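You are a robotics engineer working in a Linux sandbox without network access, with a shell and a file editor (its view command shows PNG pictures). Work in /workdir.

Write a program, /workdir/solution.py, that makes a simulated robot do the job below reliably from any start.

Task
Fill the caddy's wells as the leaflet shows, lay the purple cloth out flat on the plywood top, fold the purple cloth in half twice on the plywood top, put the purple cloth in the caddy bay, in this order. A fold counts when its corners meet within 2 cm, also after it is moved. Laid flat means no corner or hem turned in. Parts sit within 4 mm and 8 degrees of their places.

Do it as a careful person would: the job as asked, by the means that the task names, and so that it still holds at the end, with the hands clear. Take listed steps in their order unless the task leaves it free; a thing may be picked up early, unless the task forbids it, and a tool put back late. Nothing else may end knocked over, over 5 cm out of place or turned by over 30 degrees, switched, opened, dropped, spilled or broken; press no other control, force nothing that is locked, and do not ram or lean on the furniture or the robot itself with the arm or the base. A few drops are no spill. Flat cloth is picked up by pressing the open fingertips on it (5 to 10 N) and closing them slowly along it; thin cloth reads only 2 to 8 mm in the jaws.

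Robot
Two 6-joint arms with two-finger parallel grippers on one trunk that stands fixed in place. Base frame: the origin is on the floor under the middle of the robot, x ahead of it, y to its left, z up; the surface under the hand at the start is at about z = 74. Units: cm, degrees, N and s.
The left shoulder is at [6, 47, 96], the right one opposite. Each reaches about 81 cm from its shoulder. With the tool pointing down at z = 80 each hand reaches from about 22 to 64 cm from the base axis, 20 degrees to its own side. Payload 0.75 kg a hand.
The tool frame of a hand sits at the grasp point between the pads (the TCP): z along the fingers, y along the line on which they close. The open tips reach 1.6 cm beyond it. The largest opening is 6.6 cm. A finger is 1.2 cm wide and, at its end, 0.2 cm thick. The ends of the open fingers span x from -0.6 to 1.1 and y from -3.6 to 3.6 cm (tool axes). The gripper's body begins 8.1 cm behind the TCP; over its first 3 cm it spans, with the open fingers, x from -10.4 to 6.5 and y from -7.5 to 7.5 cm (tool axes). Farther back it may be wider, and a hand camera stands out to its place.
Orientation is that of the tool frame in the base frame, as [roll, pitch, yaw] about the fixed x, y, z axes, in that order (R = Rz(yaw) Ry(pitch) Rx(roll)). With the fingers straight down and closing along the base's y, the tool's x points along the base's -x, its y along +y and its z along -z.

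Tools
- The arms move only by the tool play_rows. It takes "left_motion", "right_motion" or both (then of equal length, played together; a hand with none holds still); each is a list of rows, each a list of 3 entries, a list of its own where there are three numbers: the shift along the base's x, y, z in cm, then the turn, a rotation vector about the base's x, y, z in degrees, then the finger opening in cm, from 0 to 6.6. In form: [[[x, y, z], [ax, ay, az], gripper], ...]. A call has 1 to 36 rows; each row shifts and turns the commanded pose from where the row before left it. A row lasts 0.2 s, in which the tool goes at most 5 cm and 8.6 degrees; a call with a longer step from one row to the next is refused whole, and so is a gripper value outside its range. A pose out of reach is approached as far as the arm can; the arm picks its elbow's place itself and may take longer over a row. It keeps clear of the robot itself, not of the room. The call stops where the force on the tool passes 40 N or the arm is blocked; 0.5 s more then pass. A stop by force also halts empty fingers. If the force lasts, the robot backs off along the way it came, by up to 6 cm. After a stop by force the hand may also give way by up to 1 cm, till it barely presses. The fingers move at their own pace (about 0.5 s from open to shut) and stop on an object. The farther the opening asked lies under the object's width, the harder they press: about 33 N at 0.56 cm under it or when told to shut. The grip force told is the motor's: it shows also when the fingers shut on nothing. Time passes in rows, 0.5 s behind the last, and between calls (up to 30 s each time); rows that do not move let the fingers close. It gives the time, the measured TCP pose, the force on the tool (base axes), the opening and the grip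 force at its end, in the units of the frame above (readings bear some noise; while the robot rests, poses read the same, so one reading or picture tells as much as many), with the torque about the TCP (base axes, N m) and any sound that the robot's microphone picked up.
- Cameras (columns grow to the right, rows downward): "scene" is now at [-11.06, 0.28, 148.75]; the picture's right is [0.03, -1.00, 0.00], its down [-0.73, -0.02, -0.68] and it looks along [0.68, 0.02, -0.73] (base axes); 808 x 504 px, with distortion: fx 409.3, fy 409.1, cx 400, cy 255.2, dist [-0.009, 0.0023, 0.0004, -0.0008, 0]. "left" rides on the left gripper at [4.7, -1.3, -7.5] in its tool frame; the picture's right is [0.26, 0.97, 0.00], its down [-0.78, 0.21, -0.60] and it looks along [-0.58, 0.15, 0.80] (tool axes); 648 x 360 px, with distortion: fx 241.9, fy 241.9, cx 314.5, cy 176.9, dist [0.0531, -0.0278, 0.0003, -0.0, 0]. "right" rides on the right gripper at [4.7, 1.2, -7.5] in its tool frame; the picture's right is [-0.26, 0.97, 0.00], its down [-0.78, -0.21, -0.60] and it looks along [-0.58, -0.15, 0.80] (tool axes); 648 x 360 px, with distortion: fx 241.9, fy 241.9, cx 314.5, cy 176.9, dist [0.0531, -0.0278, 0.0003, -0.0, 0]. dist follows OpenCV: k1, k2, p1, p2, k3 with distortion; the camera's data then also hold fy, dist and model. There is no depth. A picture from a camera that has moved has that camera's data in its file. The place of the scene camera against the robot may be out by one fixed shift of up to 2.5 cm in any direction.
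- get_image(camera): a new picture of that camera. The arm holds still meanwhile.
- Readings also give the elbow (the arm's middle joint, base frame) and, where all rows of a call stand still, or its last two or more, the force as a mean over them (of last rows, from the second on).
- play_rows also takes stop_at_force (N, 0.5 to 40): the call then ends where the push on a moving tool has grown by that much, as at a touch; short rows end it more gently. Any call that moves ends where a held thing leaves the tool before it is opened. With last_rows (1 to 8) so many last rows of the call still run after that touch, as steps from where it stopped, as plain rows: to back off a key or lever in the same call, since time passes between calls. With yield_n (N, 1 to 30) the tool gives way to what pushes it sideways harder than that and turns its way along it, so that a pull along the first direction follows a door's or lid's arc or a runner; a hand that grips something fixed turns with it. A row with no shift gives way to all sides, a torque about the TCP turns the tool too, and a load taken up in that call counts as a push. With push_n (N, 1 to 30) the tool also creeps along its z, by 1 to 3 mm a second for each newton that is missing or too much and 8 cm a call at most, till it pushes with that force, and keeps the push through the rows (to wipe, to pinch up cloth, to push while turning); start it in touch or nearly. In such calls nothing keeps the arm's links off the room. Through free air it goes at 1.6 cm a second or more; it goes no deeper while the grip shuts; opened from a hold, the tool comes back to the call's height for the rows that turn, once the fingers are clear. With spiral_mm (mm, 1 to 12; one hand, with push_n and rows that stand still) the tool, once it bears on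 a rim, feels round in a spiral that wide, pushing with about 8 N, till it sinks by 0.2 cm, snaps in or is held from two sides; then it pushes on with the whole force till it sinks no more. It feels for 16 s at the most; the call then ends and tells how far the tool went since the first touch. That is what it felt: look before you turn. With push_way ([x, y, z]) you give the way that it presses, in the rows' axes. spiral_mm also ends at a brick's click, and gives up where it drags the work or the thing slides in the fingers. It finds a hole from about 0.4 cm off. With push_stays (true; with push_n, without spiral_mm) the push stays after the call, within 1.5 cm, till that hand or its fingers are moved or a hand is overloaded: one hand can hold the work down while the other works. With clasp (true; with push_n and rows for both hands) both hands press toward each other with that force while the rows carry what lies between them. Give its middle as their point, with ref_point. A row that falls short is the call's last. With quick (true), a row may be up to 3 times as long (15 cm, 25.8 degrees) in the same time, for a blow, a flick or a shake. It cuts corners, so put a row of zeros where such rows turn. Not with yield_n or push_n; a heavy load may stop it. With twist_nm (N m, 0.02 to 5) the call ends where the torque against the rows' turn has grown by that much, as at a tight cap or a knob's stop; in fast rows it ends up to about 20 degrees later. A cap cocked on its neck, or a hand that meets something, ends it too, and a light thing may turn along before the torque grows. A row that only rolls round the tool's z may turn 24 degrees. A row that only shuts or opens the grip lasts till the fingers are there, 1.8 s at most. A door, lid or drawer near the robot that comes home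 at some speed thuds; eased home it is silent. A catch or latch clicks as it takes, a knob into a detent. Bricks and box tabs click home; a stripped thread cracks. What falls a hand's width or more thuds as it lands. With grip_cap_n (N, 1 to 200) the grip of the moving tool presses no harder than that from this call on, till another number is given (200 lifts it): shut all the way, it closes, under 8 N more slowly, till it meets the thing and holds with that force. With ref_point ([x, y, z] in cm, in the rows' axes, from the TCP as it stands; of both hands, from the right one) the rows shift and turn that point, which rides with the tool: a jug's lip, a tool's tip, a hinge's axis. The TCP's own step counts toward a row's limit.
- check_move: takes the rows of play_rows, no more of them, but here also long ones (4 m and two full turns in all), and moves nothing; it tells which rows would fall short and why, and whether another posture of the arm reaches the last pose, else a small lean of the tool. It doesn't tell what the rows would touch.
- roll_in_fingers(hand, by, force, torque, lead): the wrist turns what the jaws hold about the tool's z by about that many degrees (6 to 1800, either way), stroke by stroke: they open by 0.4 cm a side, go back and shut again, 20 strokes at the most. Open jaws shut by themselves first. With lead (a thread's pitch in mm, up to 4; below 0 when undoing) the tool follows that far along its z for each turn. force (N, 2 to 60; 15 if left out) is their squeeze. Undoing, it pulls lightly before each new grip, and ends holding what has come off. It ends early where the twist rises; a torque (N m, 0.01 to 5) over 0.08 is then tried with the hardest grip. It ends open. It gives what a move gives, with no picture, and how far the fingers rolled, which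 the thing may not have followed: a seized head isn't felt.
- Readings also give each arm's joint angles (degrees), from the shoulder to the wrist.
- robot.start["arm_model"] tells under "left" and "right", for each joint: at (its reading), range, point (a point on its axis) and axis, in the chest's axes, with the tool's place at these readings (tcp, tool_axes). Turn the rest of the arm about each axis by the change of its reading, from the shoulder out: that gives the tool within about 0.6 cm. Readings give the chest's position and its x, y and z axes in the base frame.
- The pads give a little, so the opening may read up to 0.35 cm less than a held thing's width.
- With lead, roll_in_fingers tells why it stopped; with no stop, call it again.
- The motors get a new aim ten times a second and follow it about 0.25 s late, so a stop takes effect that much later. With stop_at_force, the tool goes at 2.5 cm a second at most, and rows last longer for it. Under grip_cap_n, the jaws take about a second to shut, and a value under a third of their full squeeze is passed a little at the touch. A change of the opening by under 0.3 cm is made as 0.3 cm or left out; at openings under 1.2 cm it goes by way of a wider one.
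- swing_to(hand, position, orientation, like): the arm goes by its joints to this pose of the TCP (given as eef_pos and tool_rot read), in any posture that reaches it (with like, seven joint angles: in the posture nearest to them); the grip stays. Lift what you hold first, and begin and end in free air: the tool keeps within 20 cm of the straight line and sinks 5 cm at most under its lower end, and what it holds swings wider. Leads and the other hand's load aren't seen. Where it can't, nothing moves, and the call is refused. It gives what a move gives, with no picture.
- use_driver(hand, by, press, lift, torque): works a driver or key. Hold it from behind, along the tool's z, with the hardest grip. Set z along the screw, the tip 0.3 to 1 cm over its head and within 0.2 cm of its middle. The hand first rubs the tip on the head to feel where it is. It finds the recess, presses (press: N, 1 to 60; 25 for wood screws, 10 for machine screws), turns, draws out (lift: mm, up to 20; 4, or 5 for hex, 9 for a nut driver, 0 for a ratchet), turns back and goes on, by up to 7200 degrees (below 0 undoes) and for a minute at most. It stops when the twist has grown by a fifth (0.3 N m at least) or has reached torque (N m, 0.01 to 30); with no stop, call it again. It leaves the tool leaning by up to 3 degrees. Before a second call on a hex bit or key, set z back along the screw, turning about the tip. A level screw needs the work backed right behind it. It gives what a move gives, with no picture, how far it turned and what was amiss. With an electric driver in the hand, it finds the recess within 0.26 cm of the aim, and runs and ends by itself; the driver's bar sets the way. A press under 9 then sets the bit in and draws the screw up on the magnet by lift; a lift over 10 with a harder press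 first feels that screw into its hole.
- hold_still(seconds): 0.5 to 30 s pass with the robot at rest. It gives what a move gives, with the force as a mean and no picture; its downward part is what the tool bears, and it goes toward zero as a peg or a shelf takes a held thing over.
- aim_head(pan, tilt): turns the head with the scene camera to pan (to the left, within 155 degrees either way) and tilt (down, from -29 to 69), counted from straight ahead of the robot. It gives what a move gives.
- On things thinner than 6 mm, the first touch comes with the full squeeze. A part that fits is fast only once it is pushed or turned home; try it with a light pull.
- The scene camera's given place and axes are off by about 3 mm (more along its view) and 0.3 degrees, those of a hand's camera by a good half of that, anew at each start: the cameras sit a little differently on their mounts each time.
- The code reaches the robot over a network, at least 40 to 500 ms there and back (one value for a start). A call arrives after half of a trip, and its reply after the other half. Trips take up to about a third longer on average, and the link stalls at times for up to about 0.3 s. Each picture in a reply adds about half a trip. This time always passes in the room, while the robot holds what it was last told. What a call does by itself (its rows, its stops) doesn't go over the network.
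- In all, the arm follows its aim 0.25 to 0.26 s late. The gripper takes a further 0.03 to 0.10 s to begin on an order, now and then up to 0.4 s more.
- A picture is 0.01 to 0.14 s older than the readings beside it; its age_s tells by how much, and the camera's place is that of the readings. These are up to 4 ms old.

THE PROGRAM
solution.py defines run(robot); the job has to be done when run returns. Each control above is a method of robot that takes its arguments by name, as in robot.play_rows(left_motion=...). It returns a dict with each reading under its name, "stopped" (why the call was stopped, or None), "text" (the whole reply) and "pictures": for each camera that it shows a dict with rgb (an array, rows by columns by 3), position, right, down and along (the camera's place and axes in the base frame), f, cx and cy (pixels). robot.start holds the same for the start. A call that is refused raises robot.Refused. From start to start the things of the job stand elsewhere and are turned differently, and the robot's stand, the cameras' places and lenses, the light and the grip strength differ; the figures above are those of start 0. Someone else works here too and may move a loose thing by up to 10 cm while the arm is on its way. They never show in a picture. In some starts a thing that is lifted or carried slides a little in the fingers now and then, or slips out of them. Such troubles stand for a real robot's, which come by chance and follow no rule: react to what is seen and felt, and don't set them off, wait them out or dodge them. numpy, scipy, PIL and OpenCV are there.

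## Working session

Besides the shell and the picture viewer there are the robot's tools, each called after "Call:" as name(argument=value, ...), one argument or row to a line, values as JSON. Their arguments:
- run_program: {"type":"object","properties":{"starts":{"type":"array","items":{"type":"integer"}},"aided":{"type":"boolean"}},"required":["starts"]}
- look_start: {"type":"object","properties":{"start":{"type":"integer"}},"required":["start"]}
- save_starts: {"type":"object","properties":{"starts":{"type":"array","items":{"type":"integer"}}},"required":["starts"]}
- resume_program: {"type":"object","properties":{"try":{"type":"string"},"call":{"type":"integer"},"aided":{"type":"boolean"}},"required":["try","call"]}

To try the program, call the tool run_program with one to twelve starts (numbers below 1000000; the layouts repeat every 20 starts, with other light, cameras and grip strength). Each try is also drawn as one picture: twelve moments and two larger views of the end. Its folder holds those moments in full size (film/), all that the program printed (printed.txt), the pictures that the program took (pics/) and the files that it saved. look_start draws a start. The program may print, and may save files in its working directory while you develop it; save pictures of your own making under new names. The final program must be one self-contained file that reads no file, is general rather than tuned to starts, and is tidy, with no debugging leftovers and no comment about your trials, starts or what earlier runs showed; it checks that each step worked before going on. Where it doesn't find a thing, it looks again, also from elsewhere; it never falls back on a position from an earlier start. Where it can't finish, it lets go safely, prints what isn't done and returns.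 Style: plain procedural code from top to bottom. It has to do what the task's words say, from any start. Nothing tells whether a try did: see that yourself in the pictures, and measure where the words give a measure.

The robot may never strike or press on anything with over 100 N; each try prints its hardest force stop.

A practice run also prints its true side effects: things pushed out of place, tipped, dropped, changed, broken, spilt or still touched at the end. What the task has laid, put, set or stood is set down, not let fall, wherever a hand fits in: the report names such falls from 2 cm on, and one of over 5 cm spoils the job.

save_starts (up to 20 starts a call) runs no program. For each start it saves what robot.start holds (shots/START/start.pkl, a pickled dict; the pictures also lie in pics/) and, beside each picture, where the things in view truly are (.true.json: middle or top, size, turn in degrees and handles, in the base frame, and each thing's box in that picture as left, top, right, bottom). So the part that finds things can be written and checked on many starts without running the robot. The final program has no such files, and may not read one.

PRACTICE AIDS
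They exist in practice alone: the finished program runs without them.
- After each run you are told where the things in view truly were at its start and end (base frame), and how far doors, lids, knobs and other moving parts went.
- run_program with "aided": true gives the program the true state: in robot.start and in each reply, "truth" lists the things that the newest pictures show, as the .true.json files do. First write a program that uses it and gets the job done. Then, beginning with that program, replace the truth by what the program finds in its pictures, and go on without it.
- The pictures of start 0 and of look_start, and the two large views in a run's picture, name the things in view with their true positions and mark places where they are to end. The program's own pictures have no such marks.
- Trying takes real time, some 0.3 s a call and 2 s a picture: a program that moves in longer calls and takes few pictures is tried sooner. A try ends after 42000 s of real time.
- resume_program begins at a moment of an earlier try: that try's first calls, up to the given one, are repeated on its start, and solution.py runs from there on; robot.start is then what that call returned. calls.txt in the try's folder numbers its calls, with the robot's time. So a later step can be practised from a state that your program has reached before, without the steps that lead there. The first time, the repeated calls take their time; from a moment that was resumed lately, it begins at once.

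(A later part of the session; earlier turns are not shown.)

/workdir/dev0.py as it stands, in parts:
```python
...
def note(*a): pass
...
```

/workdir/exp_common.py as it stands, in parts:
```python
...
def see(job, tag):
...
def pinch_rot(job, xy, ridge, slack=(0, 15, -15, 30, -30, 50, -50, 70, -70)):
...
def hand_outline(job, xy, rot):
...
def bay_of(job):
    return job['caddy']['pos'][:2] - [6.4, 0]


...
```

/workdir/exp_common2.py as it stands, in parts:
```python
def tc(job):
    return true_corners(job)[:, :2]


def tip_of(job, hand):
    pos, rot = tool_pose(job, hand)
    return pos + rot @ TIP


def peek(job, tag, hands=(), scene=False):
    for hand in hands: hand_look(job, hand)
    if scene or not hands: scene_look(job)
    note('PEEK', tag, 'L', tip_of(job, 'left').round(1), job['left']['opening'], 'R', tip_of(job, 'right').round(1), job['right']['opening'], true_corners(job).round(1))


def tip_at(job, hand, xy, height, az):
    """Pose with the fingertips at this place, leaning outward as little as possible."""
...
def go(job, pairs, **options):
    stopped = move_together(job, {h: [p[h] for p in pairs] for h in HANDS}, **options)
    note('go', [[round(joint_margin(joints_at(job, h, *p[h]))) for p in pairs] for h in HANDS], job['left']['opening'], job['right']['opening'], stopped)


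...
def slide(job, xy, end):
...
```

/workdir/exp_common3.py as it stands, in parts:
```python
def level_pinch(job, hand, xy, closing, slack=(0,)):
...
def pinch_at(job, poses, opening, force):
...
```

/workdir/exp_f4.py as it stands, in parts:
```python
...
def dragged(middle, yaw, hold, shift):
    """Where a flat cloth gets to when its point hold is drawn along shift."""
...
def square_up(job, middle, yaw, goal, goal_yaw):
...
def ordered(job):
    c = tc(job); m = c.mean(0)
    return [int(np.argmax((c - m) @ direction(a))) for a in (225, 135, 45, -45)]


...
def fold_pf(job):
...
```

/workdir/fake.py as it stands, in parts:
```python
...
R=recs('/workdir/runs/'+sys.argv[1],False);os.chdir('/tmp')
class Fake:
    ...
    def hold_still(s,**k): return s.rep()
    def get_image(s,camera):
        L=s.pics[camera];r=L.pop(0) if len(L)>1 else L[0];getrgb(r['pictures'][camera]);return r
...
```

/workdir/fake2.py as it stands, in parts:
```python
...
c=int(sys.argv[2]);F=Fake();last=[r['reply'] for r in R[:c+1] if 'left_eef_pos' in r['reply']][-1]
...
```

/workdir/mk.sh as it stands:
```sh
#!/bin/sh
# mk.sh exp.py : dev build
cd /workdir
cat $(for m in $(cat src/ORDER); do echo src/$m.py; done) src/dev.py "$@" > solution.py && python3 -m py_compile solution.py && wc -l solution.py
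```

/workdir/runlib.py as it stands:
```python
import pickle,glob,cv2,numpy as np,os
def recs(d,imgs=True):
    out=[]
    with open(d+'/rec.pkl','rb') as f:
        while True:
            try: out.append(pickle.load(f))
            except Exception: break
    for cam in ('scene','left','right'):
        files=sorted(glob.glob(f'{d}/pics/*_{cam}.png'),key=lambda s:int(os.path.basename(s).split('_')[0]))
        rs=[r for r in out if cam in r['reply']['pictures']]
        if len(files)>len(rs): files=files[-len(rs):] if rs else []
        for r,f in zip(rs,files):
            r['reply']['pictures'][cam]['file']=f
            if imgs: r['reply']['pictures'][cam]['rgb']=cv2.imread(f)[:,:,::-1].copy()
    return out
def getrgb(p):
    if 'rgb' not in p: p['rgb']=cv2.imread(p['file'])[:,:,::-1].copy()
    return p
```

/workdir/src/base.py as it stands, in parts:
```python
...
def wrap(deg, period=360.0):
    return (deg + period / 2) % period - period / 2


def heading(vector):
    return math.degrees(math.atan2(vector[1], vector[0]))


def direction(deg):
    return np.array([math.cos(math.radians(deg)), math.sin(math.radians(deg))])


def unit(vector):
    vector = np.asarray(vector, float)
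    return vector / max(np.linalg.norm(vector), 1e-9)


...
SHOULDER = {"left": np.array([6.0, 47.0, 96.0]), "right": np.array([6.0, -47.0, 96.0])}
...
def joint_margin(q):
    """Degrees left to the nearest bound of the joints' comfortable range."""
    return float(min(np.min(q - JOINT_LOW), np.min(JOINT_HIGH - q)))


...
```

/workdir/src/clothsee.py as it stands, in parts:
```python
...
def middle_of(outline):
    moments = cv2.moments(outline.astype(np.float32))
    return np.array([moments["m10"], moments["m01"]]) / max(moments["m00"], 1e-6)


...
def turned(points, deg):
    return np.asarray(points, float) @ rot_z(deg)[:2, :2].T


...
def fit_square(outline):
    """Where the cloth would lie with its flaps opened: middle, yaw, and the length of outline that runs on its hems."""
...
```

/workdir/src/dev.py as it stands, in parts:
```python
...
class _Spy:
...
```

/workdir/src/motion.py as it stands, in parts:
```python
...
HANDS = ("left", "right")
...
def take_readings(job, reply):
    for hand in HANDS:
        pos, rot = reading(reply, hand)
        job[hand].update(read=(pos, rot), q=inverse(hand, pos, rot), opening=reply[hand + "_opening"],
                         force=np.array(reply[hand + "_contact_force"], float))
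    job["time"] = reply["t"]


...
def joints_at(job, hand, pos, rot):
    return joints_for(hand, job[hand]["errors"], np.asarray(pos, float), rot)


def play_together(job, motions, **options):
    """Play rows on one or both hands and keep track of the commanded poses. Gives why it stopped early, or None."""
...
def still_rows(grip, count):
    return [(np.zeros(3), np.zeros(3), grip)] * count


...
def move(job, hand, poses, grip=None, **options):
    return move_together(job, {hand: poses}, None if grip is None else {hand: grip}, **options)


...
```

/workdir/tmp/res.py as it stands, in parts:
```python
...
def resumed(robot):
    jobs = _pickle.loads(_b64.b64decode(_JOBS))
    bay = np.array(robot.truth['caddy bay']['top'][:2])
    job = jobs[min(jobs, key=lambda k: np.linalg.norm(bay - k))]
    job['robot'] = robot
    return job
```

```bash
cd /workdir && cat exp_common.py exp_common2.py exp_common3.py exp_f4.py
```

```text
H = 'left'


def true_corners(job):
    return np.array(job['robot'].truth['purple cloth']['own_corners']) + job['shift']


def see(job, tag):
    move(job, H, [leaning(job, H, np.array([33.0, 58, 106]), job.get('az', 0))], step=4.8, turn=8)
    o = outline_of(scene_look(job), job['table'] + 0.3)
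    if o is None:
        park(job, H); o = outline_of(scene_look(job), job['table'] + 0.3)
    if o is None: return None
    t = job['robot'].truth['purple cloth']; c = true_corners(job)
    note('SEE', tag, 'open', t['lies_open'], 'area', area_of(o) / CLOTH_SIDE ** 2, 'top', t['top_z'], c.round(1), 'sides', np.linalg.norm(c - np.roll(c, 1, 0), axis=1).round(1))
    return o


def pose_cost(job, xy, rot):
    pos = at_height(xy, job['table']) - rot @ TIP
    q = joints_at(job, H, pos, rot)
    mount = pos + rot @ np.array([-14, 0, -11.0])
    return 0.05 * abs(q[5]) + 20 * max(0, 3 - joint_margin(q)) + 8 * max(0, 23 - mount[0]) + 8 * max(0, 79 - mount[2])


def pinch_rot(job, xy, ridge, slack=(0, 15, -15, 30, -30, 50, -50, 70, -70)):
    best = (np.inf,)
    for tilt in (0, 8, -8, 16, -16, 24, -24, 32):
        for off in slack:
            for flip in (0, 180):
                rot = tool_rot(ridge + off + flip, tilt)
                cost = abs(tilt) + 0.5 * abs(off) + pose_cost(job, xy, rot)
                if cost < best[0]:
                    best = (cost, rot, wrap(ridge + off + flip))
    return best[1], best[2]


def hand_outline(job, xy, rot):
    pos = at_height(xy, job['table']) + rot @ np.array([1.5, 0, -12.0])
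    move(job, H, [(pos, rot)], grip=FULL_OPEN, step=4.8, turn=8, rest=1)
    cam = hand_look(job, H)
    o = outline_of(cam, job['table'] + 0.3)
    if o is None:
        return None, None
    cam['hidden'] = cv2.dilate(cam['hidden'], np.ones((7, 7), np.uint8))
    ok = visible(cam, project(cam, np.c_[o, np.full(len(o), job['table'] + 0.3)]))
    return o, ndimage.minimum_filter1d(ok, 9, mode='wrap')


def closer_tip(job, tip):
    o, ok = hand_outline(job, tip['xy'], pinch_rot(job, tip['xy'], tip['inward'])[0])
    good = [] if o is None else [(np.linalg.norm(k['xy'] - tip['xy']) + abs(wrap(k['inward'] - tip['inward'])) / 20 + k['angle'] / 50, k['index'], k) for k in tips_of(o, 3, 150) if ok[k['index']]]
    if not good or min(good)[0] > 12:
        note('no closer tip'); return tip
    note('closer', min(good)[2]['xy'] - tip['xy'])
    return min(good)[2]


def closer_edge(job, xy, inward, rot):
    o, ok = hand_outline(job, xy, rot)
    if o is None: return xy
    rel = turned(o - xy, -inward)
    near = ok & (np.abs(rel[:, 1]) < 1.0) & (np.abs(rel[:, 0]) < 4)
    if not near.any(): note('no closer edge'); return xy
    note('closer edge', np.median(rel[near, 0]))
    return xy + direction(inward) * np.median(rel[near, 0])


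def held(job, xy, height, az):
    pos, rot = leaning(job, H, at_height(xy, job['table'] + height + 1.5), az)
    return leaning(job, H, at_height(xy, job['table'] + height) - rot @ TIP, az)


def carry(job, poses, **options):
    for _ in range(3):
        if not move(job, H, poses, **options) or job[H]['opening'] < 0.08:
            break
        here = tool_pose(job, H)[0]
        k = int(np.argmin([np.linalg.norm(p[0] - here) for p in poses]))
        poses = poses[min(k + (k + 1 < len(poses) and np.linalg.norm(poses[k + 1][0] - here) < np.linalg.norm(poses[k + 1][0] - poses[k][0])), len(poses) - 1):]
    note('carried', job[H]['opening'])
    return job[H]['opening'] > 0.08


def let_go(job, back, opening=3.5):
    set_grip(job, H, opening, 1)
    pos, rot = aimed_pose(job, H)
    move(job, H, [(pos + at_height(direction(back) * 1.5, 2.5), rot), (pos + at_height(direction(back) * 2, 11), rot)])
    job['az'] = float(np.clip(heading(-rot[:, 0]), -100, 100))


def pinch(job, xy_for, rot, openings):
    for attempt, opening in enumerate(openings):
        xy = xy_for(opening)
        pos = at_height(xy, job['table']) - rot @ TIP
        pos[2] += abs(rot[2, 0]) * 0.5
        move(job, H, [(pos + (4 if attempt == 0 else 1.8) * UP, rot), (pos + 0.2 * UP, rot)], grip=opening, step=2.5)
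        t0 = job['time']
        play(job, H, still_rows(opening, 2) + [(np.zeros(3), np.zeros(3), g) for g in np.linspace(opening, 0, 6)[1:]] + still_rows(0, 1), push_n=6, push_way=[0, 0, -1])
        if job[H]['grip'] > 0 or job[H]['opening'] > 1.2: set_grip(job, H, 0, 1)
        note('pinch', attempt, 'from', opening, xy, 'pressed', tool_pose(job, H)[0] - pos, 'opening', job[H]['opening'], 'dt', job['time'] - t0)
        if job[H]['opening'] > 0.08:
            return xy
        move(job, H, [(pos + 1.8 * UP, rot)])
        set_grip(job, H, FULL_OPEN, 1)
    move(job, H, [(pos + 9 * UP, rot)], grip=FULL_OPEN)
    return None


def bay_of(job):
    return job['caddy']['pos'][:2] - [6.4, 0]


def hand_free(job, xy):
    bay = bay_of(job)
    leaflet = np.linalg.norm(np.maximum([bay[0] + 28 - xy[0], xy[1] - bay[1] - 32], 0))
    return (xy[0] >= max(29, bay[0] - 11) and 25 < np.linalg.norm(xy - SHOULDER[H][:2]) < 68 and bay[1] + 17 < xy[1] < bay[1] + 71 and leaflet > 5)


def outside(job, o):
    x, y = (o - bay_of(job)).T
    return np.max([np.maximum(-13.6, 21 - bay_of(job)[0]) - x, y - 74, np.minimum(11 - y, 23 - x), np.minimum(x - 31, 32 - y)])


def room(job, o, xy, way, need):
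    limit = max(outside(job, o) + 0.3, 1.0)
    free = [d for d in np.arange(0, need + 0.1, 1.0) if hand_free(job, xy + direction(way) * d) and outside(job, o + direction(way) * d) <= limit]
    return max(free, default=0.0)




def tc(job):
    return true_corners(job)[:, :2]


def tip_of(job, hand):
    pos, rot = tool_pose(job, hand)
    return pos + rot @ TIP


def peek(job, tag, hands=(), scene=False):
    for hand in hands: hand_look(job, hand)
    if scene or not hands: scene_look(job)
    note('PEEK', tag, 'L', tip_of(job, 'left').round(1), job['left']['opening'], 'R', tip_of(job, 'right').round(1), job['right']['opening'], true_corners(job).round(1))


def tip_at(job, hand, xy, height, az):
    """Pose with the fingertips at this place, leaning outward as little as possible."""
    tip = at_height(xy, job['table'] + height)
    outward = at_height(unit(tip[:2] - SHOULDER[hand][:2]), 0)
    best = (-np.inf, None)
    for lean in list(range(0, 88, 3)) + [-8, -16]:
        rot = rot_vec(np.cross(outward, UP) * lean) @ tool_rot(az)
        pos = tip - rot @ TIP
        q = joints_at(job, hand, pos, rot)
        margin = min(joint_margin(q), 0.6 * (q[2] - 0))
        if margin > 1:
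            return pos, rot
        best = max(best, (margin, lean, pos, rot), key=lambda choice: choice[0])
    note('tip_at short', hand, tip, az, best[:2])
    return best[2:]


def scoop_plan(job, hand, corner, inward, opening, prefer):
    """Closing direction and the inner fingertip's place for a pinch at a corner."""
    best = (np.inf,)
    hems = np.array([direction(inward + 45), direction(inward - 45)])
    for off in range(-75, 76, 5):
        u = direction(inward + off)
        along = hems @ u
        k = int(np.argmax(along))
        co = np.zeros(2)
        co[k] = (opening - 0.4) * along[k]
        co[1 - k] = max(1.0, (opening - 0.4) * along[1 - k])
        inner = corner + co @ hems
        for side in (90, -90):
            az = wrap(inward + off + side)
            for tilt in range(-32, 33, 4):
                rot = tool_rot(az, tilt)
                cost = abs(tilt) * 0.5 + abs(wrap(inward + off - prefer)) * 0.2
                if cost > best[0]: continue
                for xy in (inner, inner - u * opening / 2):
                    pos = at_height(xy, job['table']) - rot @ TIP
                    q = joints_at(job, hand, pos, rot)
                    mount = pos + rot @ np.array([-14, 0, -11.0])
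                    cost += 0.03 * abs(q[5]) + 10 * max(0, 3 - joint_margin(q)) + 4 * max(0, 23 - mount[0]) + 4 * max(0, 79 - mount[2])
                if cost < best[0]:
                    best = (cost, u, inner, rot, az, tilt, co[::-1])
    note('scoop plan', hand, best[0], 'u', heading(best[1]), 'inner', best[2], 'az', best[4], 'tilt', best[5], 'co', best[6])
    return best[1:]


def scoop(job, hand, corner, inward, opening, prefer, anchored=1.0):
    u, inner, rot, az, tilt, co = scoop_plan(job, hand, corner, inward, opening, prefer)
    pos = at_height(inner - u * opening / 2, job['table'] + abs(rot[2, 0]) * 0.5) - rot @ TIP
    here = aimed_pose(job, hand)
    move(job, hand, [tip_at(job, hand, inner, 14, az), (pos - rot[:, 2] * 4 + UP, rot)], grip=opening, step=4.5, turn=8)
    move(job, hand, [(pos + 0.2 * UP, rot)], grip=opening, step=2.5, rest=1)
    peek(job, 'down', [hand])
    shift = at_height(u * anchored * opening / 2 / 5, 0)
    play(job, hand, still_rows(opening, 2) + [(shift, np.zeros(3), g) for g in np.linspace(opening, 0, 6)[1:]] + still_rows(0, 1), push_n=6, push_way=[0, 0, -1])
    if job[hand]['grip'] > 0 or job[hand]['opening'] > 1.2: set_grip(job, hand, 0, 1)
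    peek(job, 'pinched', [hand])
    return {'co': co, 'az': az, 'inward': inward}


def pair(job, grips, hem, right_corner, height, slack=0.6):
    """Poses for both hands with the hem along this heading and the right corner here; co = (across the hem, along it)."""
    along, across = direction(hem), direction(hem - 90)
    r, l = grips['right'], grips['left']
    xr = right_corner + across * r['co'][0] + along * (r['co'][1] + slack / 2)
    xl = right_corner + across * l['co'][1] + along * (29.6 - l['co'][0] - slack / 2)
    return {'right': tip_at(job, 'right', xr, height, wrap(r['az'] + hem - 45 - r['inward'])),
            'left': tip_at(job, 'left', xl, height, wrap(l['az'] + hem - 135 - l['inward']))}


def go(job, pairs, **options):
    stopped = move_together(job, {h: [p[h] for p in pairs] for h in HANDS}, **options)
    note('go', [[round(joint_margin(joints_at(job, h, *p[h]))) for p in pairs] for h in HANDS], job['left']['opening'], job['right']['opening'], stopped)


def release(job, opening):
    play_together(job, {h: still_rows(opening, 2) for h in HANDS})
    peek(job, 'opened', HANDS)
    paths = {}
    for h in HANDS:
        pos, rot = aimed_pose(job, h)
        paths[h] = [(pos - rot[:, 2] * 3 + UP, rot), (pos - rot[:, 2] * 11 + 2 * UP, rot)]
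    move_together(job, paths, step=3, rest=1)
    play_together(job, {h: still_rows(FULL_OPEN, 1) for h in HANDS})
    peek(job, 'released', HANDS, True)


def take_pair(job, a, b):
    c = tc(job)
    hem = heading(c[b] - c[a])
    grips = {'right': scoop(job, 'right', c[a], hem - 45, 4.6, hem - 60)}
    c = tc(job)
    grips['left'] = scoop(job, 'left', c[b], hem - 135, 4.6, hem - 120)
    return grips, hem, tip_of(job, 'right')[:2] - direction(hem - 90) * grips['right']['co'][0] - direction(hem) * grips['right']['co'][1]


def slide(job, xy, end):
    rot, az = pinch_rot(job, xy, heading(end - xy))
    a, b = held(job, xy, 0.3, az), held(job, end, 0.3, az)
    move(job, H, [(a[0] + 8 * UP, a[1])], grip=0, step=4.5)
    move(job, H, [(a[0] + 3 * UP, a[1]), a], grip=0, step=2.5)
    move(job, H, [a, a, b], step=2.2, rest=1, push_n=6, push_way=[0, 0, -1])
    pos, rot = tool_pose(job, H)
    move(job, H, [(pos + 10 * UP, rot)])




def level_pinch(job, hand, xy, closing, slack=(0,)):
    best = (np.inf,)
    for off in slack:
        for side in (90, -90):
            az = wrap(closing + off + side)
            for tilt in range(-36, 37, 4):
                rot = tool_rot(az, tilt)
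                pos = at_height(xy, job['table'] + abs(rot[2, 0]) * 0.5) - rot @ TIP
                q = joints_at(job, hand, pos, rot)
                mount = pos + rot @ np.array([-14, 0, -11.0])
                cost = 0.5 * abs(tilt) + abs(off) + 0.03 * abs(q[5]) + 10 * max(0, 4 - joint_margin(q)) + 4 * max(0, 23 - mount[0]) + 4 * max(0, 79 - mount[2])
                if cost < best[0]:
                    best = (cost, pos, rot, az, tilt)
    note('level pinch', hand, xy, best[0], best[3:])
    return best[1:4]


def pinch_at(job, poses, opening, force):
    move_together(job, {h: [(p - r[:, 2] * 9 + UP, r), (p - r[:, 2] * 3 + UP, r)] for h, (p, r, _) in poses.items()}, {h: opening for h in poses}, step=4.5, turn=8)
    move_together(job, {h: [(p + 0.2 * UP, r)] for h, (p, r, _) in poses.items()}, step=2.5, rest=1)
    peek(job, 'down', list(poses))
    z = np.zeros(3)
    play_together(job, {h: still_rows(opening, 2) + [(z, z, g) for g in np.linspace(opening, 0, 7)[1:]] + still_rows(0, 1) for h in poses}, push_n=force, push_way=[0, 0, -1])
    note(job['text'][:300])
    peek(job, 'pinched', list(poses))


def leave(job, hands, way, opening=3.0):
    play_together(job, {h: still_rows(opening, 2) for h in hands})
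    peek(job, 'opened', hands)
    paths = {}
    for h in hands:
        pos, rot = aimed_pose(job, h)
        paths[h] = [(pos + at_height(direction(way) * 2, 1.5), rot), (pos + at_height(direction(way) * 4, 4), rot), (pos + at_height(direction(way) * 4, 2) - rot[:, 2] * 10, rot)]
    move_together(job, paths, step=2.5, rest=1)
    play_together(job, {h: still_rows(FULL_OPEN, 1) for h in hands})
    peek(job, 'released', hands, True)




HOLDS = [direction(45 + 90 * k) * 18.0 for k in range(4)] + [direction(90 * k) * 12.6 for k in range(4)]


def dragged(middle, yaw, hold, shift):
    """Where a flat cloth gets to when its point hold is drawn along shift."""
    arm = turned(hold, yaw)
    length, reach = np.linalg.norm(shift), np.linalg.norm(arm)
    off = wrap(heading(arm) - heading(shift))
    left = 2 * math.degrees(math.atan(math.tan(math.radians(off) / 2) * math.exp(-length * reach / (reach ** 2 + 11.5 ** 2))))
    yaw += left - off
    return middle + arm + shift - turned(hold, yaw), yaw, abs(off)


def square_up(job, middle, yaw, goal, goal_yaw):
    def allowed(m, y, hold, shift):
        start = m + turned(hold, y)
        if not (hand_free2(job, start) and hand_free2(job, start + shift)): return False
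        return all(outside(job, box_corners(*dragged(m, y, hold, shift * s)[:2], (30, 30))) < max(2.0, outside(job, box_corners(m, y, (30, 30))) + 0.5) for s in (0.5, 1))

    def last(m, y):
        best = (np.linalg.norm(m - goal) + 0.6 * abs(wrap(y - goal_yaw, 90)), None)
        for k, hold in enumerate(HOLDS):
            for quarter in (-90, 0, 90):
                shift = goal + turned(hold, y - wrap(y - goal_yaw, 90) + quarter) - m - turned(hold, y)
                m2, y2, off = dragged(m, y, hold, shift)
                cost = np.linalg.norm(m2 - goal) + 0.6 * abs(wrap(y2 - goal_yaw, 90)) + 1.5 + 0.03 * np.linalg.norm(shift)
                if off < (75 if k < 4 else 25) and cost < best[0] and allowed(m, y, hold, shift):
                    best = (cost, (hold, shift))
        return best
    best = last(middle, yaw)
    for k, hold in enumerate(HOLDS):
        for off in (range(-75, 76, 15) if k < 4 else (-20, 0, 20)):
            for length in (5, 8, 12, 16, 21, 27):
                shift = direction(heading(hold) + yaw + off) * length
                if allowed(middle, yaw, hold, shift):
                    cost = last(*dragged(middle, yaw, hold, shift)[:2])[0] + 1.5 + 0.03 * length
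                    if cost < best[0]: best = (cost, (hold, shift))
    return best


def hand_free2(job, xy):
    bay = bay_of(job)
    leaflet = np.linalg.norm(np.maximum([bay[0] + 28 - xy[0], xy[1] - bay[1] - 32], 0))
    return (xy[0] >= max(29, bay[0] - 12) and 25 < np.linalg.norm(xy - SHOULDER[H][:2]) < 68 and bay[1] + 13.5 < xy[1] < bay[1] + 71 and leaflet > 5)


def align(job, goal):
    for _ in range(4):
        o = see(job, 'align')
        middle, yaw, _ = fit_square(o)
        if np.linalg.norm(middle - goal) < 2.5 and abs(wrap(yaw, 90)) < 7: break
        cost, plan = square_up(job, middle, yaw, goal, 0)
        note('align', middle, yaw, cost, plan and (middle + turned(plan[0], yaw), plan[1], dragged(middle, yaw, *plan)))
        if plan is None: break
        start = middle + turned(plan[0], yaw)
        slide(job, start, start + plan[1])


def ordered(job):
    c = tc(job); m = c.mean(0)
    return [int(np.argmax((c - m) @ direction(a))) for a in (225, 135, 45, -45)]


def spread(job, hands, shifts, opening, force, extra=None):
    z = np.zeros(3)
    play_together(job, {h: still_rows(0, 2) + [(at_height(shifts[h], 0) / 6, z, g) for g in np.linspace(0, opening, 7)[1:]] + still_rows(opening, 1) for h in hands}, push_n=force, push_way=[0, 0, -1])
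    peek(job, 'spread', hands)


def rise(job, hands):
    paths = {}
    for h in hands:
        pos, rot = tool_pose(job, h)
        paths[h] = [(pos + 2.5 * UP, rot), (pos + 3 * UP - rot[:, 2] * 9, rot)]
    move_together(job, paths, step=3, rest=1)
    peek(job, 'risen', hands, True)


def fold_pf(job):
    a, b, e, d = ordered(job); c = tc(job)
    r, l = (c[a] + c[d]) / 2, (c[b] + c[e]) / 2
    line = unit(l - r); way = heading(line) + 90
    r, l = r + line * 1.2, l - line * 1.2
    poses = {'right': level_pinch(job, 'right', r, way), 'left': level_pinch(job, 'left', l, way)}
    pinch_at(job, poses, 6.0, 6)
    r, l = tip_of(job, 'right')[:2], tip_of(job, 'left')[:2]

    def both(s, z):
        return {h: tip_at(job, h, p + direction(way) * s, z, poses[h][2]) for h, p in (('right', r), ('left', l))}
    go(job, [both(0, 7), both(-3, 15)], step=2.5, rest=3)
    peek(job, 'hang', ['left'], True)
    go(job, [both(10, 3), both(12, 2.2)], step=2.0, rest=2)
    peek(job, 'laid', HANDS, True)
    play_together(job, {h: still_rows(2.0, 2) for h in HANDS})
    go(job, [both(13, 3.0), both(15, 4.5), both(15, 12)], step=2.0, rest=1)
    peek(job, 'left', HANDS, True)


def fold_fl(job):
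    a, b, e, d = ordered(job); c = tc(job)
    line = unit(c[b] - c[a]); way = heading(line) + 90; back = -direction(way)
    w, flap = 5.6, 2.3
    r, l = c[a] + line * 1.2 + back * (flap + w / 2), c[b] - line * 1.2 + back * (flap + w / 2)
    poses = {'right': level_pinch(job, 'right', r, way), 'left': level_pinch(job, 'left', l, way)}
    pinch_at(job, poses, w, 6)
    r, l = tip_of(job, 'right')[:2], tip_of(job, 'left')[:2]
    free = 29.3 - flap - w

    def both(s, z):
        return {h: tip_at(job, h, p + back * s, z, poses[h][2]) for h, p in (('right', r), ('left', l))}
    go(job, [both(0, 7), both(-3, free + 3.5)], step=3, rest=3)
    peek(job, 'hang', ['left'], True)
    go(job, [both(16, free - 15.5)], step=2.5, rest=2)
    peek(job, 'half', HANDS, True)
    c = tc(job)
    line = unit(c[e] - c[d]); back = direction(heading(line) - 90)
    r, l = c[d] + line * 1.2, c[e] - line * 1.2
    go(job, [both(flap + w + 2, 5), both(flap + w - 2.5, 3.8), both(flap + w + 0.5, 1.2)], step=1.5, rest=1)
    peek(job, 'over', HANDS)
    spread(job, HANDS, {h: -back * w / 2 for h in HANDS}, w, 4)
    rise(job, HANDS)


def second(job, flipped):
    c = tc(job); order = np.argsort(c[:, 1])
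    right, left = c[order[:2]].mean(0), c[order[2:]].mean(0)
    o = job['o']; along = unit(right - left); across = direction(heading(along) + 90)
    across *= np.sign(across @ (middle_of(o) - left))
    w = 6.0
    xy = left + along * 1.1 + across * (2.0 + w / 2)
    poses = {H: level_pinch(job, H, xy, heading(across))}
    pinch_at(job, poses, w, 12)
    az = poses[H][2]; xy = tip_of(job, H)[:2]
    at = lambda s, z: tip_at(job, H, xy + along * s, z, az)
    if not flipped:
        move(job, H, [at(2, 5), at(8, 10), at(14, 11)], step=2, rest=1); peek(job, 'top', [H], True)
        c = tc(job); right = c[order[:2]].mean(0); xy = right + across * (2.0 + w / 2)
        move(job, H, [at(-8, 8), at(-2.5, 4), at(-1.1, 1.5)], step=2, rest=1); peek(job, 'over', [H], True)
    else:
        move(job, H, [at(2, 8), at(6, 32)], step=3, rest=3); peek(job, 'hang', [H], True)
        move(job, H, [at(26, 12.5)], step=2.5, rest=2); peek(job, 'half', [H], True)
        c = tc(job); right = c[order[:2]].mean(0); xy = right + across * (2.0 + w / 2)
        move(job, H, [at(8, 7), at(3, 3.5), at(1.1, 1.5)], step=2, rest=1); peek(job, 'over', [H], True)
    spread(job, [H], {H: np.zeros(2)}, w, 8)
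    rise(job, [H])


def run(robot):
    robot = _Spy(robot)
    first = 'left_eef_pos' not in robot.start
    robot.get_image(camera='scene')
    job = resumed(robot)
    take_readings(job, robot.hold_still(seconds=0.5))
    note('variant', first, _time.time())
    align(job, bay_of(job) + [4.0, 28.0])
    (fold_pf if first else fold_fl)(job)
    move(job, 'right', [tip_at(job, 'right', (30, -25), 25, 40)], step=4.8, turn=8)
    job['o'] = see(job, 'fold1')
    second(job, not first)
    o = see(job, 'fold2')
    hand_outline(job, middle_of(o), pinch_rot(job, middle_of(o), 0)[0])
```

```bash
cd /workdir
python3 jobat.py 014_start1:22
python3 - <<'EOF'
s=open('exp_f4.py').read()
s=s[:s.index('def run(robot):')]
open('exp_common4.py','w').write(s)
EOF
cat > exp_f5.py <<'EOF'


def run(robot):
    robot = _Spy(robot)
    robot.get_image(camera='scene')
    job = resumed(robot)
    take_readings(job, robot.hold_still(seconds=0.5))
    fold_pf(job)
    move(job, 'right', [tip_at(job, 'right', (30, -25), 25, 40)], step=4.8, turn=8)
    job['o'] = see(job, 'fold1')
    hand_outline(job, middle_of(job['o']), pinch_rot(job, middle_of(job['o']), 0)[0])
EOF
./mk.sh tmp/res.py exp_common.py exp_common2.py exp_common3.py exp_common4.py exp_f5.py; cat fake2.py; cat fv.py
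```

```text
014_start1 resume at call 114 {'name': 'purple cloth', 'centre': [49.0, 19.3, 74.1], 'corners': [[65.2, 6.8, 74.7], [61.5, 36.1, 74.1], [32.4, 31.9, 74.1], [36.1, 2.9, 74.7]], 'top_z': 74.7, 'own_corners': [[36.1, 2.9, 74.7], [32.4, 31.9, 74.1], [61.5, 36.1, 74.1], [65.2, 6.8, 74.7]], 'lies_open': 1.0}
1438 solution.py
# dry run of a resumed experiment: fake2.py RUN CALL (truth frozen at that call)
import sys,os,numpy as np
from runlib import *
src=open('/workdir/fake.py').read().replace("G['run'](Fake())","")
exec(src.replace("R[0]['reply'];[getrgb","R[0]['reply'];[getrgb"))
c=int(sys.argv[2]);F=Fake();last=[r['reply'] for r in R[:c+1] if 'left_eef_pos' in r['reply']][-1]
T={}
for r in R[:c+1]:
    for t in r['reply'].get('truth') or []: T[t['name']]=t
F.pose={h:G['reading'](last,h) for h in F.pose};F.start=dict(R[c]['reply'],truth=list(T.values()))
for k in F.pics: F.pics[k]=[dict([r['reply'] for r in R[:c+1] if k in r['reply']['pictures']][-1],truth=list(T.values()))]
G['run'](F)
# fv.py run [cols]: all pictures of a fold try; scene as zoomed top views, hand pictures cropped
from dev0 import *
d=sys.argv[1];cols=int(sys.argv[2]) if len(sys.argv)>2 else 5;sl=sys.argv[3] if len(sys.argv)>3 else '0:'
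R=recs('runs/'+d,False);out=[];W,Hh=300,250
for i,r in enumerate(R):
    if i==0: continue
    for c,p in r['reply']['pictures'].items():
        if 'file' not in p: continue
        cam=camera_of(getrgb(p));t=cloth_of(r)
        if c=='scene':
            m=np.array(t['centre']) if t else np.array([45,40,74]);u,v=project(cam,m).astype(int)
            u=int(np.clip(u,120,688));v=int(np.clip(v,100,404))
            im=cv2.resize(cam['rgb'][v-100:v+100,u-120:u+120],(W,Hh),interpolation=cv2.INTER_CUBIC)
            if t:
                for j,q in enumerate(t['own_corners']): cv2.circle(im,tuple(((project(cam,np.array(q))-[u-120,v-100])*W/240).astype(int).tolist()),2,(0,255,0),-1)
        else: im=cv2.resize(cam['rgb'][:300,130:490],(W,Hh),interpolation=cv2.INTER_AREA)
        im=np.ascontiguousarray(np.clip(im*(140/max(np.percentile(im.mean(2),75),1)),0,255).astype(np.uint8))
        cv2.putText(im,str(i),(3,12),0,.45,(255,255,0),1);out.append(im)
grid(eval('out[%s]'%sl),cols)
```

Call:
resume_program(
  try="014_start1",
  call=114,
  aided=true,
)

```text
start 1: the program ran to its end; ended at 230 s after 26 calls; force stops 0; side effects: none; picture: runs/016_start1/film.png
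truly, at the start (base frame, cm): wax tin middle [49.6, -29.5, 76.4], turned -86.0 degrees; pocket lube can middle [69.6, -33.7, 79.6], turned -148.0 degrees; tyre sealant bottle middle [36.4, -26.4, 78.6], turned -109.0 degrees; chrome polish bottle middle [53.6, -41.4, 78.9], turned -84.0 degrees; visor spray bottle middle [41.5, -46.8, 79.0], turned -127.0 degrees; touch-up paint bottle middle [40.9, -34.1, 77.4], turned -115.0 degrees; spare bulb case middle [65.3, -26.2, 76.9], turned -170.0 degrees; purple cloth middle [45.6, 29.3, 76.3], its own corners [[40.9, 27.5, 74.1], [48.2, 20.4, 74.1], [40.1, 25.0, 78.2], [50.5, 41.7, 74.3]], 21% lying open; plywood top top [66.0, 0.0, 74.0], turned -90.0 degrees; caddy bay top [44.6, -10.0, 74.4], turned -90.0 degrees
truly, at the end (base frame, cm): wax tin middle [49.6, -29.5, 76.4], turned -86.0 degrees; pocket lube can middle [69.6, -33.7, 79.6], turned -148.0 degrees; tyre sealant bottle middle [36.4, -26.4, 78.6], turned -109.0 degrees; chrome polish bottle middle [53.6, -41.4, 78.9], turned -84.0 degrees; visor spray bottle middle [41.5, -46.8, 79.0], turned -127.0 degrees; touch-up paint bottle middle [40.9, -34.1, 77.4], turned -115.0 degrees; spare bulb case middle [65.3, -26.2, 76.9], turned -170.0 degrees; purple cloth middle [43.9, 23.8, 74.7], its own corners [[34.8, 11.3, 74.6], [41.4, 34.8, 74.1], [43.8, 41.5, 74.1], [61.5, 17.6, 74.8]], 66% lying open; plywood top top [66.0, 0.0, 74.0], turned -90.0 degrees; caddy bay top [38.7, -9.4, 74.4], turned -86.0 degrees; care kit caddy middle [45.1, -9.0, 75.5], turned -86.0 degrees
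```

```bash
cd /workdir && cat runs/016_start1/log.txt && python3 fv.py 016_start1 5
```

```text
[2 198 182] level pinch right [50.23, 6.88] 252.32 (97.23385159487248, 0)
[2 198 182] level pinch left [46.84, 33.65] 1.78 (-82.76614840512752, 0)
[6 203 199] PEEK down L [45.1, 33.3, 74.1] 6.02 R [44.0, -1.4, 74.9] 6.02 [[35.8, 3.7, 74.7], [32.1, 32.8, 74.1], [61.2, 36.9, 74.1], [64.9, 7.6, 74.7]]
[7 211 263] t: 210.8
left_eef_pos: [45.62, 31.32, 75.72]
left_tool_rot: [178.1, -2.1, 96.9]
left_contact_force: [-6.1, 3.5, 10.5]
left_mean force: [-2.9, 1.46, 10.3]
left_ft_torque: [-0.03, -0.04, 0.06]
left_opening: 0.84
left_gripper_force: 24.1
left_joint angles: [22.9, 34.2, 0.0, 102.4, -4.2, 42.9, -57.2]
le
[9 211 268] PEEK pinched L [45.1, 33.1, 74.1] 0.84 R [43.5, -0.9, 75.0] 0.0 [[35.6, 4.1, 74.5], [34.9, 33.8, 74.3], [58.5, 37.6, 74.1], [64.8, 8.6, 74.8]]
[10 214 289] go [[39, 44], [8, 8]] 0.63 0.0 None
[12 214 293] PEEK hang L [47.3, 33.5, 87.0] 0.63 R [46.6, -1.2, 86.1] 0.0 [[34.5, 12.5, 74.6], [48.8, 36.2, 77.3], [51.9, 39.5, 74.1], [63.1, 12.5, 74.8]]
[13 217 320] go [[23, 20], [19, 20]] 0.63 0.0 None
[16 217 327] PEEK laid L [32.9, 31.9, 75.4] 0.63 R [33.2, -3.5, 75.6] 0.0 [[34.5, 12.1, 74.6], [41.1, 35.4, 74.1], [43.5, 42.3, 74.1], [61.2, 18.4, 74.8]]
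[18 222 352] go [[20, 22, 37], [22, 26, 32]] 2.03 1.99 None
[21 222 357] PEEK left L [29.7, 31.5, 85.0] 2.03 R [28.9, -3.8, 84.1] 1.99 [[34.5, 12.1, 74.6], [41.1, 35.6, 74.1], [43.5, 42.3, 74.1], [61.2, 18.4, 74.8]]
[24 227 370] SEE fold1 open 0.66 area 0.63 top 77.6 [[34.5, 12.1, 74.6], [41.1, 35.6, 74.1], [43.5, 42.3, 74.1], [61.2, 18.4, 74.8]] sides [27.4, 24.4, 7.1, 29.7]
```

View /workdir/tmp/a.png

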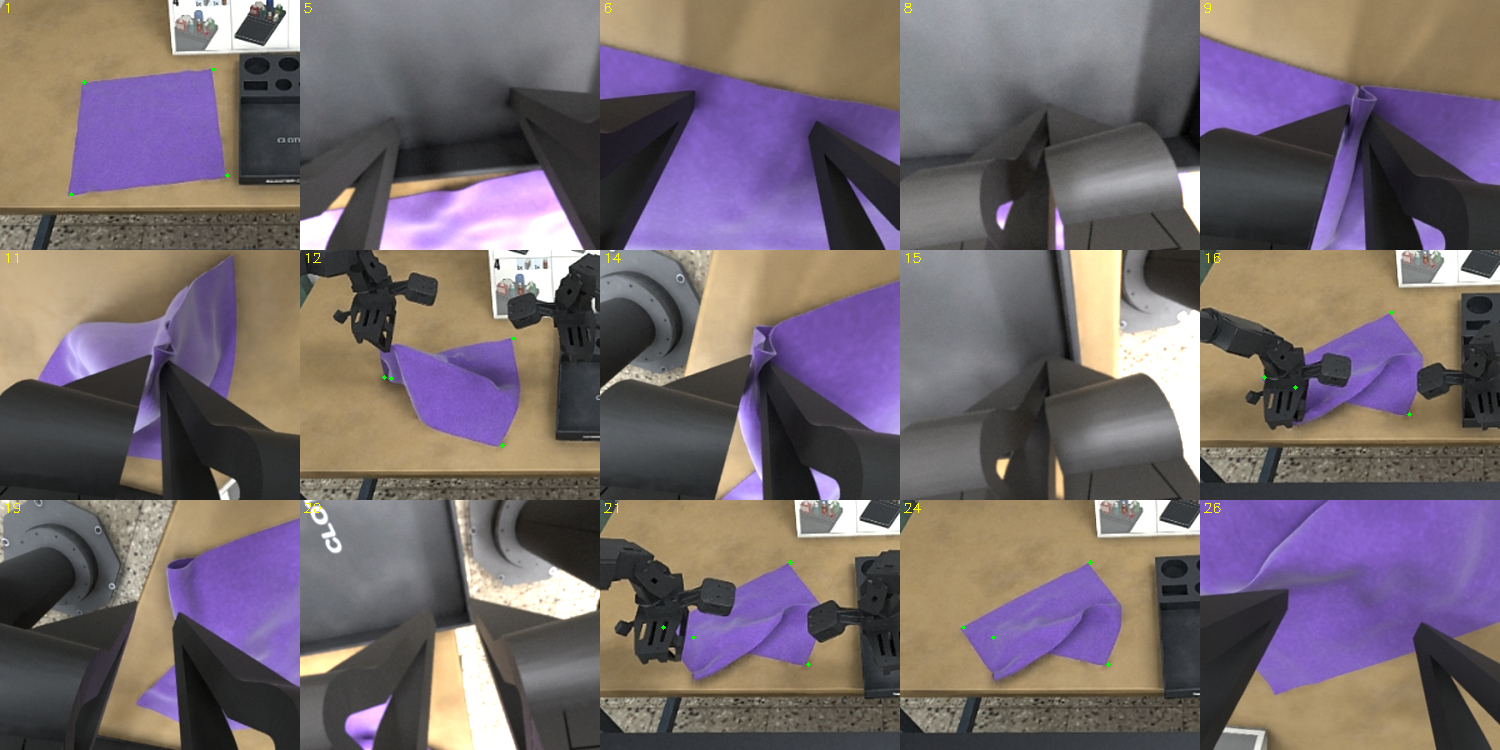

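```bash
cd /workdir && cat > exp_f5.py <<'EOF'


def align(job, goal):
    for _ in range(4):
        o = see(job, 'align')
        middle, yaw, _ = fit_square(o)
        mid = middle + turned([0, -13.6], yaw)
        if np.linalg.norm(mid - SHOULDER['right'][:2]) < 65.8 and abs(wrap(yaw, 90)) < 9: break
        cost, plan = square_up(job, middle, yaw, goal, 0)
        note('align', middle, yaw, cost, plan and (middle + turned(plan[0], yaw), plan[1], dragged(middle, yaw, *plan)))
        if plan is None: break
        start = middle + turned(plan[0], yaw)
        slide(job, start, start + plan[1])


def fold_pf(job):
    a, b, e, d = ordered(job); c = tc(job)
    r, l = (c[a] + c[d]) / 2, (c[b] + c[e]) / 2
    line = unit(l - r); way = heading(line) + 90
    r, l = r + line * 1.0, l - line * 1.0
    poses = {'right': level_pinch(job, 'right', r, way, (0, -8, -16, -24)), 'left': level_pinch(job, 'left', l, way)}
    if joint_margin(joints_at(job, 'right', *poses['right'][:2])) < -3: return
    pinch_at(job, poses, 6.0, 6)
    r, l = tip_of(job, 'right')[:2], tip_of(job, 'left')[:2]

    def both(s, z):
        return {h: tip_at(job, h, p + direction(way) * s, z, poses[h][2]) for h, p in (('right', r), ('left', l))}
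    go(job, [both(0, 7), both(-3, 16)], step=2.5, rest=3)
    peek(job, 'hang', ['left'], True)
    go(job, [both(10, 4), both(13, 2.4)], step=2.0, rest=2)
    peek(job, 'laid', HANDS, True)
    play_together(job, {h: still_rows(2.0, 2) for h in HANDS})
    go(job, [both(14, 3.4), both(16, 5), both(16, 12)], step=2.0, rest=1)
    peek(job, 'left', HANDS, True)


def run(robot):
    robot = _Spy(robot)
    robot.get_image(camera='scene')
    job = resumed(robot)
    take_readings(job, robot.hold_still(seconds=0.5))
    align(job, bay_of(job) + [1.5, 26.5])
    fold_pf(job)
    move(job, 'right', [tip_at(job, 'right', (30, -25), 25, 40)], step=4.8, turn=8)
    job['o'] = see(job, 'fold1')
    hand_outline(job, middle_of(job['o']), pinch_rot(job, middle_of(job['o']), 0)[0])
EOF
./mk.sh tmp/res.py exp_common.py exp_common2.py exp_common3.py exp_common4.py exp_f5.py; cd /tmp && rm -f log.txt; cd /workdir; python3 fake2.py 014_start1 22 2>&1 | tail -5; cat /tmp/log.txt log.txt 2>/dev/null | cut -c1-260 | head -30; cat fake.py
```

```text
1473 solution.py
Traceback (most recent call last):
  File "/workdir/fake2.py", line 11, in <module>
    for k in F.pics: F.pics[k]=[dict([r['reply'] for r in R[:c+1] if k in r['reply']['pictures']][-1],truth=list(T.values()))]
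                                     ~~~~~~~~~~~~~~~~~~~~~~~~~~~~~~~~~~~~~~~~~~~~~~~~~~~~~~~~~~~~^^^^
IndexError: list index out of range
# dry run of solution.py against a kinematic fake (replays recorded pictures): catches plain errors
import sys,os,numpy as np,lib0
from runlib import *
src=open('/workdir/solution.py').read();G={};exec(compile(src,'solution.py','exec'),G)
R=recs('/workdir/runs/'+sys.argv[1],False);os.chdir('/tmp')
class Fake:
    class Refused(Exception): pass
    def __init__(s):
        s.start=R[0]['reply'];[getrgb(p) for p in s.start['pictures'].values()]
        s.pose={h:G['reading'](s.start,h) for h in ('left','right')};s.g={'left':6.6,'right':6.6};s.t=0
        s.pics={c:[r['reply'] for r in R[1:] if c in r['reply']['pictures']] for c in ('scene','left','right')}
    def rep(s):
        d=dict(t=s.t,stopped=None,text='',pictures={})
        for h,(p,r) in s.pose.items():
            d.update({h+'_eef_pos':list(p),h+'_tool_rot':list(G['Rotation'].from_matrix(r).as_euler('xyz',degrees=True)),h+'_opening':max(.2,s.g[h]),h+'_contact_force':[0,0,0],h+'_gripper_force':0})
        return d
    def play_rows(s,**k):
        for h in s.pose:
            rows=k.get(h+'_motion',[]);assert len(rows)<=36
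            for a,b,g in rows:
                assert np.linalg.norm(a)<=5*(3 if k.get("quick") else 1) and np.linalg.norm(b)<=8.6*(3 if k.get("quick") else 1) and 0<=g<=6.6,(a,b,g)
                s.pose[h]=(s.pose[h][0]+a,G['rot_vec'](b)@s.pose[h][1]);s.g[h]=g;s.t+=.2
        return s.rep()
    def aim_head(s,**k): return s.rep()
    def hold_still(s,**k): return s.rep()
    def get_image(s,camera):
        L=s.pics[camera];r=L.pop(0) if len(L)>1 else L[0];getrgb(r['pictures'][camera]);return r
if os.path.exists('log.txt'): os.remove('log.txt')
G['run'](Fake())
```

```bash
cd /workdir && python3 - <<'EOF'
s=open('fake2.py').read()
s=s.replace("if k in r['reply']['pictures']][-1],truth","if k in r['reply']['pictures']][-1:] and [r['reply'] for r in R[:c+1] if k in r['reply']['pictures']][-1] or [r['reply'] for r in R if k in r['reply']['pictures']][-1],truth") if False else s
s=s.replace("[r['reply'] for r in R[:c+1] if k in r['reply']['pictures']][-1]","([r['reply'] for r in R if k in r['reply']['pictures']][:1]+[r['reply'] for r in R[:c+1] if k in r['reply']['pictures']])[-1]")
open('fake2.py','w').write(s)
EOF
python3 fake2.py 014_start1 22 2>&1 | tail -5; cat /tmp/log.txt | cut -c1-260 | head -30
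```

```text
[4 0 0] SEE align open 1.0 area 0.98 top 74.7 [[35.8, 3.7, 74.7], [32.1, 32.7, 74.1], [61.2, 36.9, 74.1], [64.9, 7.6, 74.7]] sides [29.4, 29.2, 29.4, 29.5]
[4 0 0] align [48.48, 20.33] 8.0 2.93 (array([37.64504227,  5.94982039]), array([-4.95134034, -0.6958655 ]), (array([45.29612238, 18.10615309]), np.float64(0.5622065119052095), 45.0))
[10 8 0] SEE align open 1.0 area 0.98 top 74.7 [[35.8, 3.7, 74.7], [32.1, 32.7, 74.1], [61.2, 36.9, 74.1], [64.9, 7.6, 74.7]] sides [29.4, 29.2, 29.4, 29.5]
[10 8 1] align [48.48, 20.33] 8.0 2.93 (array([37.64504227,  5.94982039]), array([-4.95134034, -0.6958655 ]), (array([45.29612238, 18.10615309]), np.float64(0.5622065119052095), 45.0))
[16 16 1] SEE align open 1.0 area 0.98 top 74.7 [[35.8, 3.7, 74.7], [32.1, 32.7, 74.1], [61.2, 36.9, 74.1], [64.9, 7.6, 74.7]] sides [29.4, 29.2, 29.4, 29.5]
[16 16 1] align [48.48, 20.33] 8.0 2.93 (array([37.64504227,  5.94982039]), array([-4.95134034, -0.6958655 ]), (array([45.29612238, 18.10615309]), np.float64(0.5622065119052095), 45.0))
[22 23 1] SEE align open 1.0 area 0.98 top 74.7 [[35.8, 3.7, 74.7], [32.1, 32.7, 74.1], [61.2, 36.9, 74.1], [64.9, 7.6, 74.7]] sides [29.4, 29.2, 29.4, 29.5]
[22 23 1] align [48.48, 20.33] 8.0 2.93 (array([37.64504227,  5.94982039]), array([-4.95134034, -0.6958655 ]), (array([45.29612238, 18.10615309]), np.float64(0.5622065119052095), 45.0))
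[26 28 1] level pinch right [50.26, 6.68] 87.91 (-106.76614840512752, -36)
[26 28 1] level pinch left [46.81, 33.85] 1.79 (-82.76614840512752, 0)
[30 38 1] PEEK down L [39.3, 36.4, 74.1] 6.0 R [39.1, 7.6, 74.7] 6.0 [[35.8, 3.7, 74.7], [32.1, 32.7, 74.1], [61.2, 36.9, 74.1], [64.9, 7.6, 74.7]]
[31 42 1] 
[33 42 1] PEEK pinched L [39.3, 36.4, 74.1] 0.2 R [39.1, 7.6, 74.7] 0.2 [[35.8, 3.7, 74.7], [32.1, 32.7, 74.1], [61.2, 36.9, 74.1], [64.9, 7.6, 74.7]]
[34 47 1] go [[32, 50], [8, 10]] 0.2 0.2 None
[36 47 1] PEEK hang L [39.3, 36.4, 74.1] 0.2 R [42.1, 7.9, 90.0] 0.2 [[35.8, 3.7, 74.7], [32.1, 32.7, 74.1], [61.2, 36.9, 74.1], [64.9, 7.6, 74.7]]
[36 47 1] tip_at short right [29.17, 6.31, 78.0] -106.77 (-0.28478578578025804, 0)
[36 47 1] tip_at short right [26.19, 5.93, 76.4] -106.77 (-2.847975966372445, -8)
[37 52 1] go [[19, 13], [0, -3]] 0.2 0.2 None
[40 52 1] PEEK laid L [39.3, 36.4, 74.1] 0.2 R [39.1, 7.6, 74.7] 0.2 [[35.8, 3.7, 74.7], [32.1, 32.7, 74.1], [61.2, 36.9, 74.1], [64.9, 7.6, 74.7]]
[41 53 1] tip_at short right [25.2, 5.8, 77.4] -106.77 (-3.784575709459375, -8)
[41 53 1] tip_at short right [23.21, 5.55, 79.0] -106.77 (-5.694010377216216, -8)
[41 53 1] tip_at short right [23.21, 5.55, 86.0] -106.77 (-5.652278001275306, -8)
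[42 56 1] go [[15, 18, 23], [-4, -6, -6]] 2.0 2.0 None
[45 56 1] PEEK left L [39.3, 36.4, 74.1] 2.0 R [39.1, 7.6, 74.7] 2.0 [[35.8, 3.7, 74.7], [32.1, 32.7, 74.1], [61.2, 36.9, 74.1], [64.9, 7.6, 74.7]]
[48 62 1] SEE fold1 open 1.0 area 0.98 top 74.7 [[35.8, 3.7, 74.7], [32.1, 32.7, 74.1], [61.2, 36.9, 74.1], [64.9, 7.6, 74.7]] sides [29.4, 29.2, 29.4, 29.5]
```

```bash
cd /workdir && python3 - <<'EOF'
s=open('exp_common3.py').read()
s=s.replace("for side in (90, -90):","for side in ((90, -90) if hand == 'left' else (-90,)):").replace("range(-36, 37, 4)","range(-32, 33, 4)")
open('exp_common3.py','w').write(s)
EOF
./mk.sh tmp/res.py exp_common.py exp_common2.py exp_common3.py exp_common4.py exp_f5.py;python3 fake2.py 014_start1 22 2>&1 | tail -5; cat /tmp/log.txt | cut -c1-200 | grep level
```

```text
1473 solution.py
[26 28 1] level pinch right [50.26, 6.68] 121.82 (73.23385159487248, 32)
[26 28 1] level pinch left [46.81, 33.85] 1.79 (-82.76614840512752, 0)
```

Call:
resume_program(
  try="014_start1",
  call=114,
  aided=true,
)

```text
start 1: the program ran to its end; ended at 246 s after 34 calls; force stops 0; side effects: none; picture: runs/017_start1/film.png
truly, at the start (base frame, cm): wax tin middle [49.6, -29.5, 76.4], turned -86.0 degrees; pocket lube can middle [69.6, -33.7, 79.6], turned -148.0 degrees; tyre sealant bottle middle [36.4, -26.4, 78.6], turned -109.0 degrees; chrome polish bottle middle [53.6, -41.4, 78.9], turned -84.0 degrees; visor spray bottle middle [41.5, -46.8, 79.0], turned -127.0 degrees; touch-up paint bottle middle [40.9, -34.1, 77.4], turned -115.0 degrees; spare bulb case middle [65.3, -26.2, 76.9], turned -170.0 degrees; purple cloth middle [45.6, 29.3, 76.3], its own corners [[40.9, 27.5, 74.1], [48.2, 20.4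, 74.1], [40.1, 25.0, 78.2], [50.5, 41.7, 74.3]], 21% lying open; plywood top top [66.0, 0.0, 74.0], turned -90.0 degrees; caddy bay top [44.6, -10.0, 74.4], turned -90.0 degrees
truly, at the end (base frame, cm): wax tin middle [49.6, -29.5, 76.4], turned -86.0 degrees; pocket lube can middle [69.6, -33.7, 79.6], turned -148.0 degrees; tyre sealant bottle middle [36.4, -26.4, 78.6], turned -109.0 degrees; chrome polish bottle middle [53.6, -41.4, 78.9], turned -84.0 degrees; visor spray bottle middle [41.5, -46.8, 79.0], turned -127.0 degrees; touch-up paint bottle middle [40.9, -34.1, 77.4], turned -115.0 degrees; spare bulb case middle [65.3, -26.2, 76.9], turned -170.0 degrees; purple cloth middle [38.1, 18.1, 74.3], its own corners [[44.3, 3.3, 74.1], [38.5, 29.7, 74.1], [44.4, 34.1, 74.1], [47.8, 4.5, 74.6]], 56% lying open; plywood top top [66.0, 0.0, 74.0], turned -90.0 degrees; caddy bay top [44.6, -10.0, 74.4], turned -90.0 degrees; care kit caddy middle [51.0, -10.0, 75.5], turned -90.0 degrees
```

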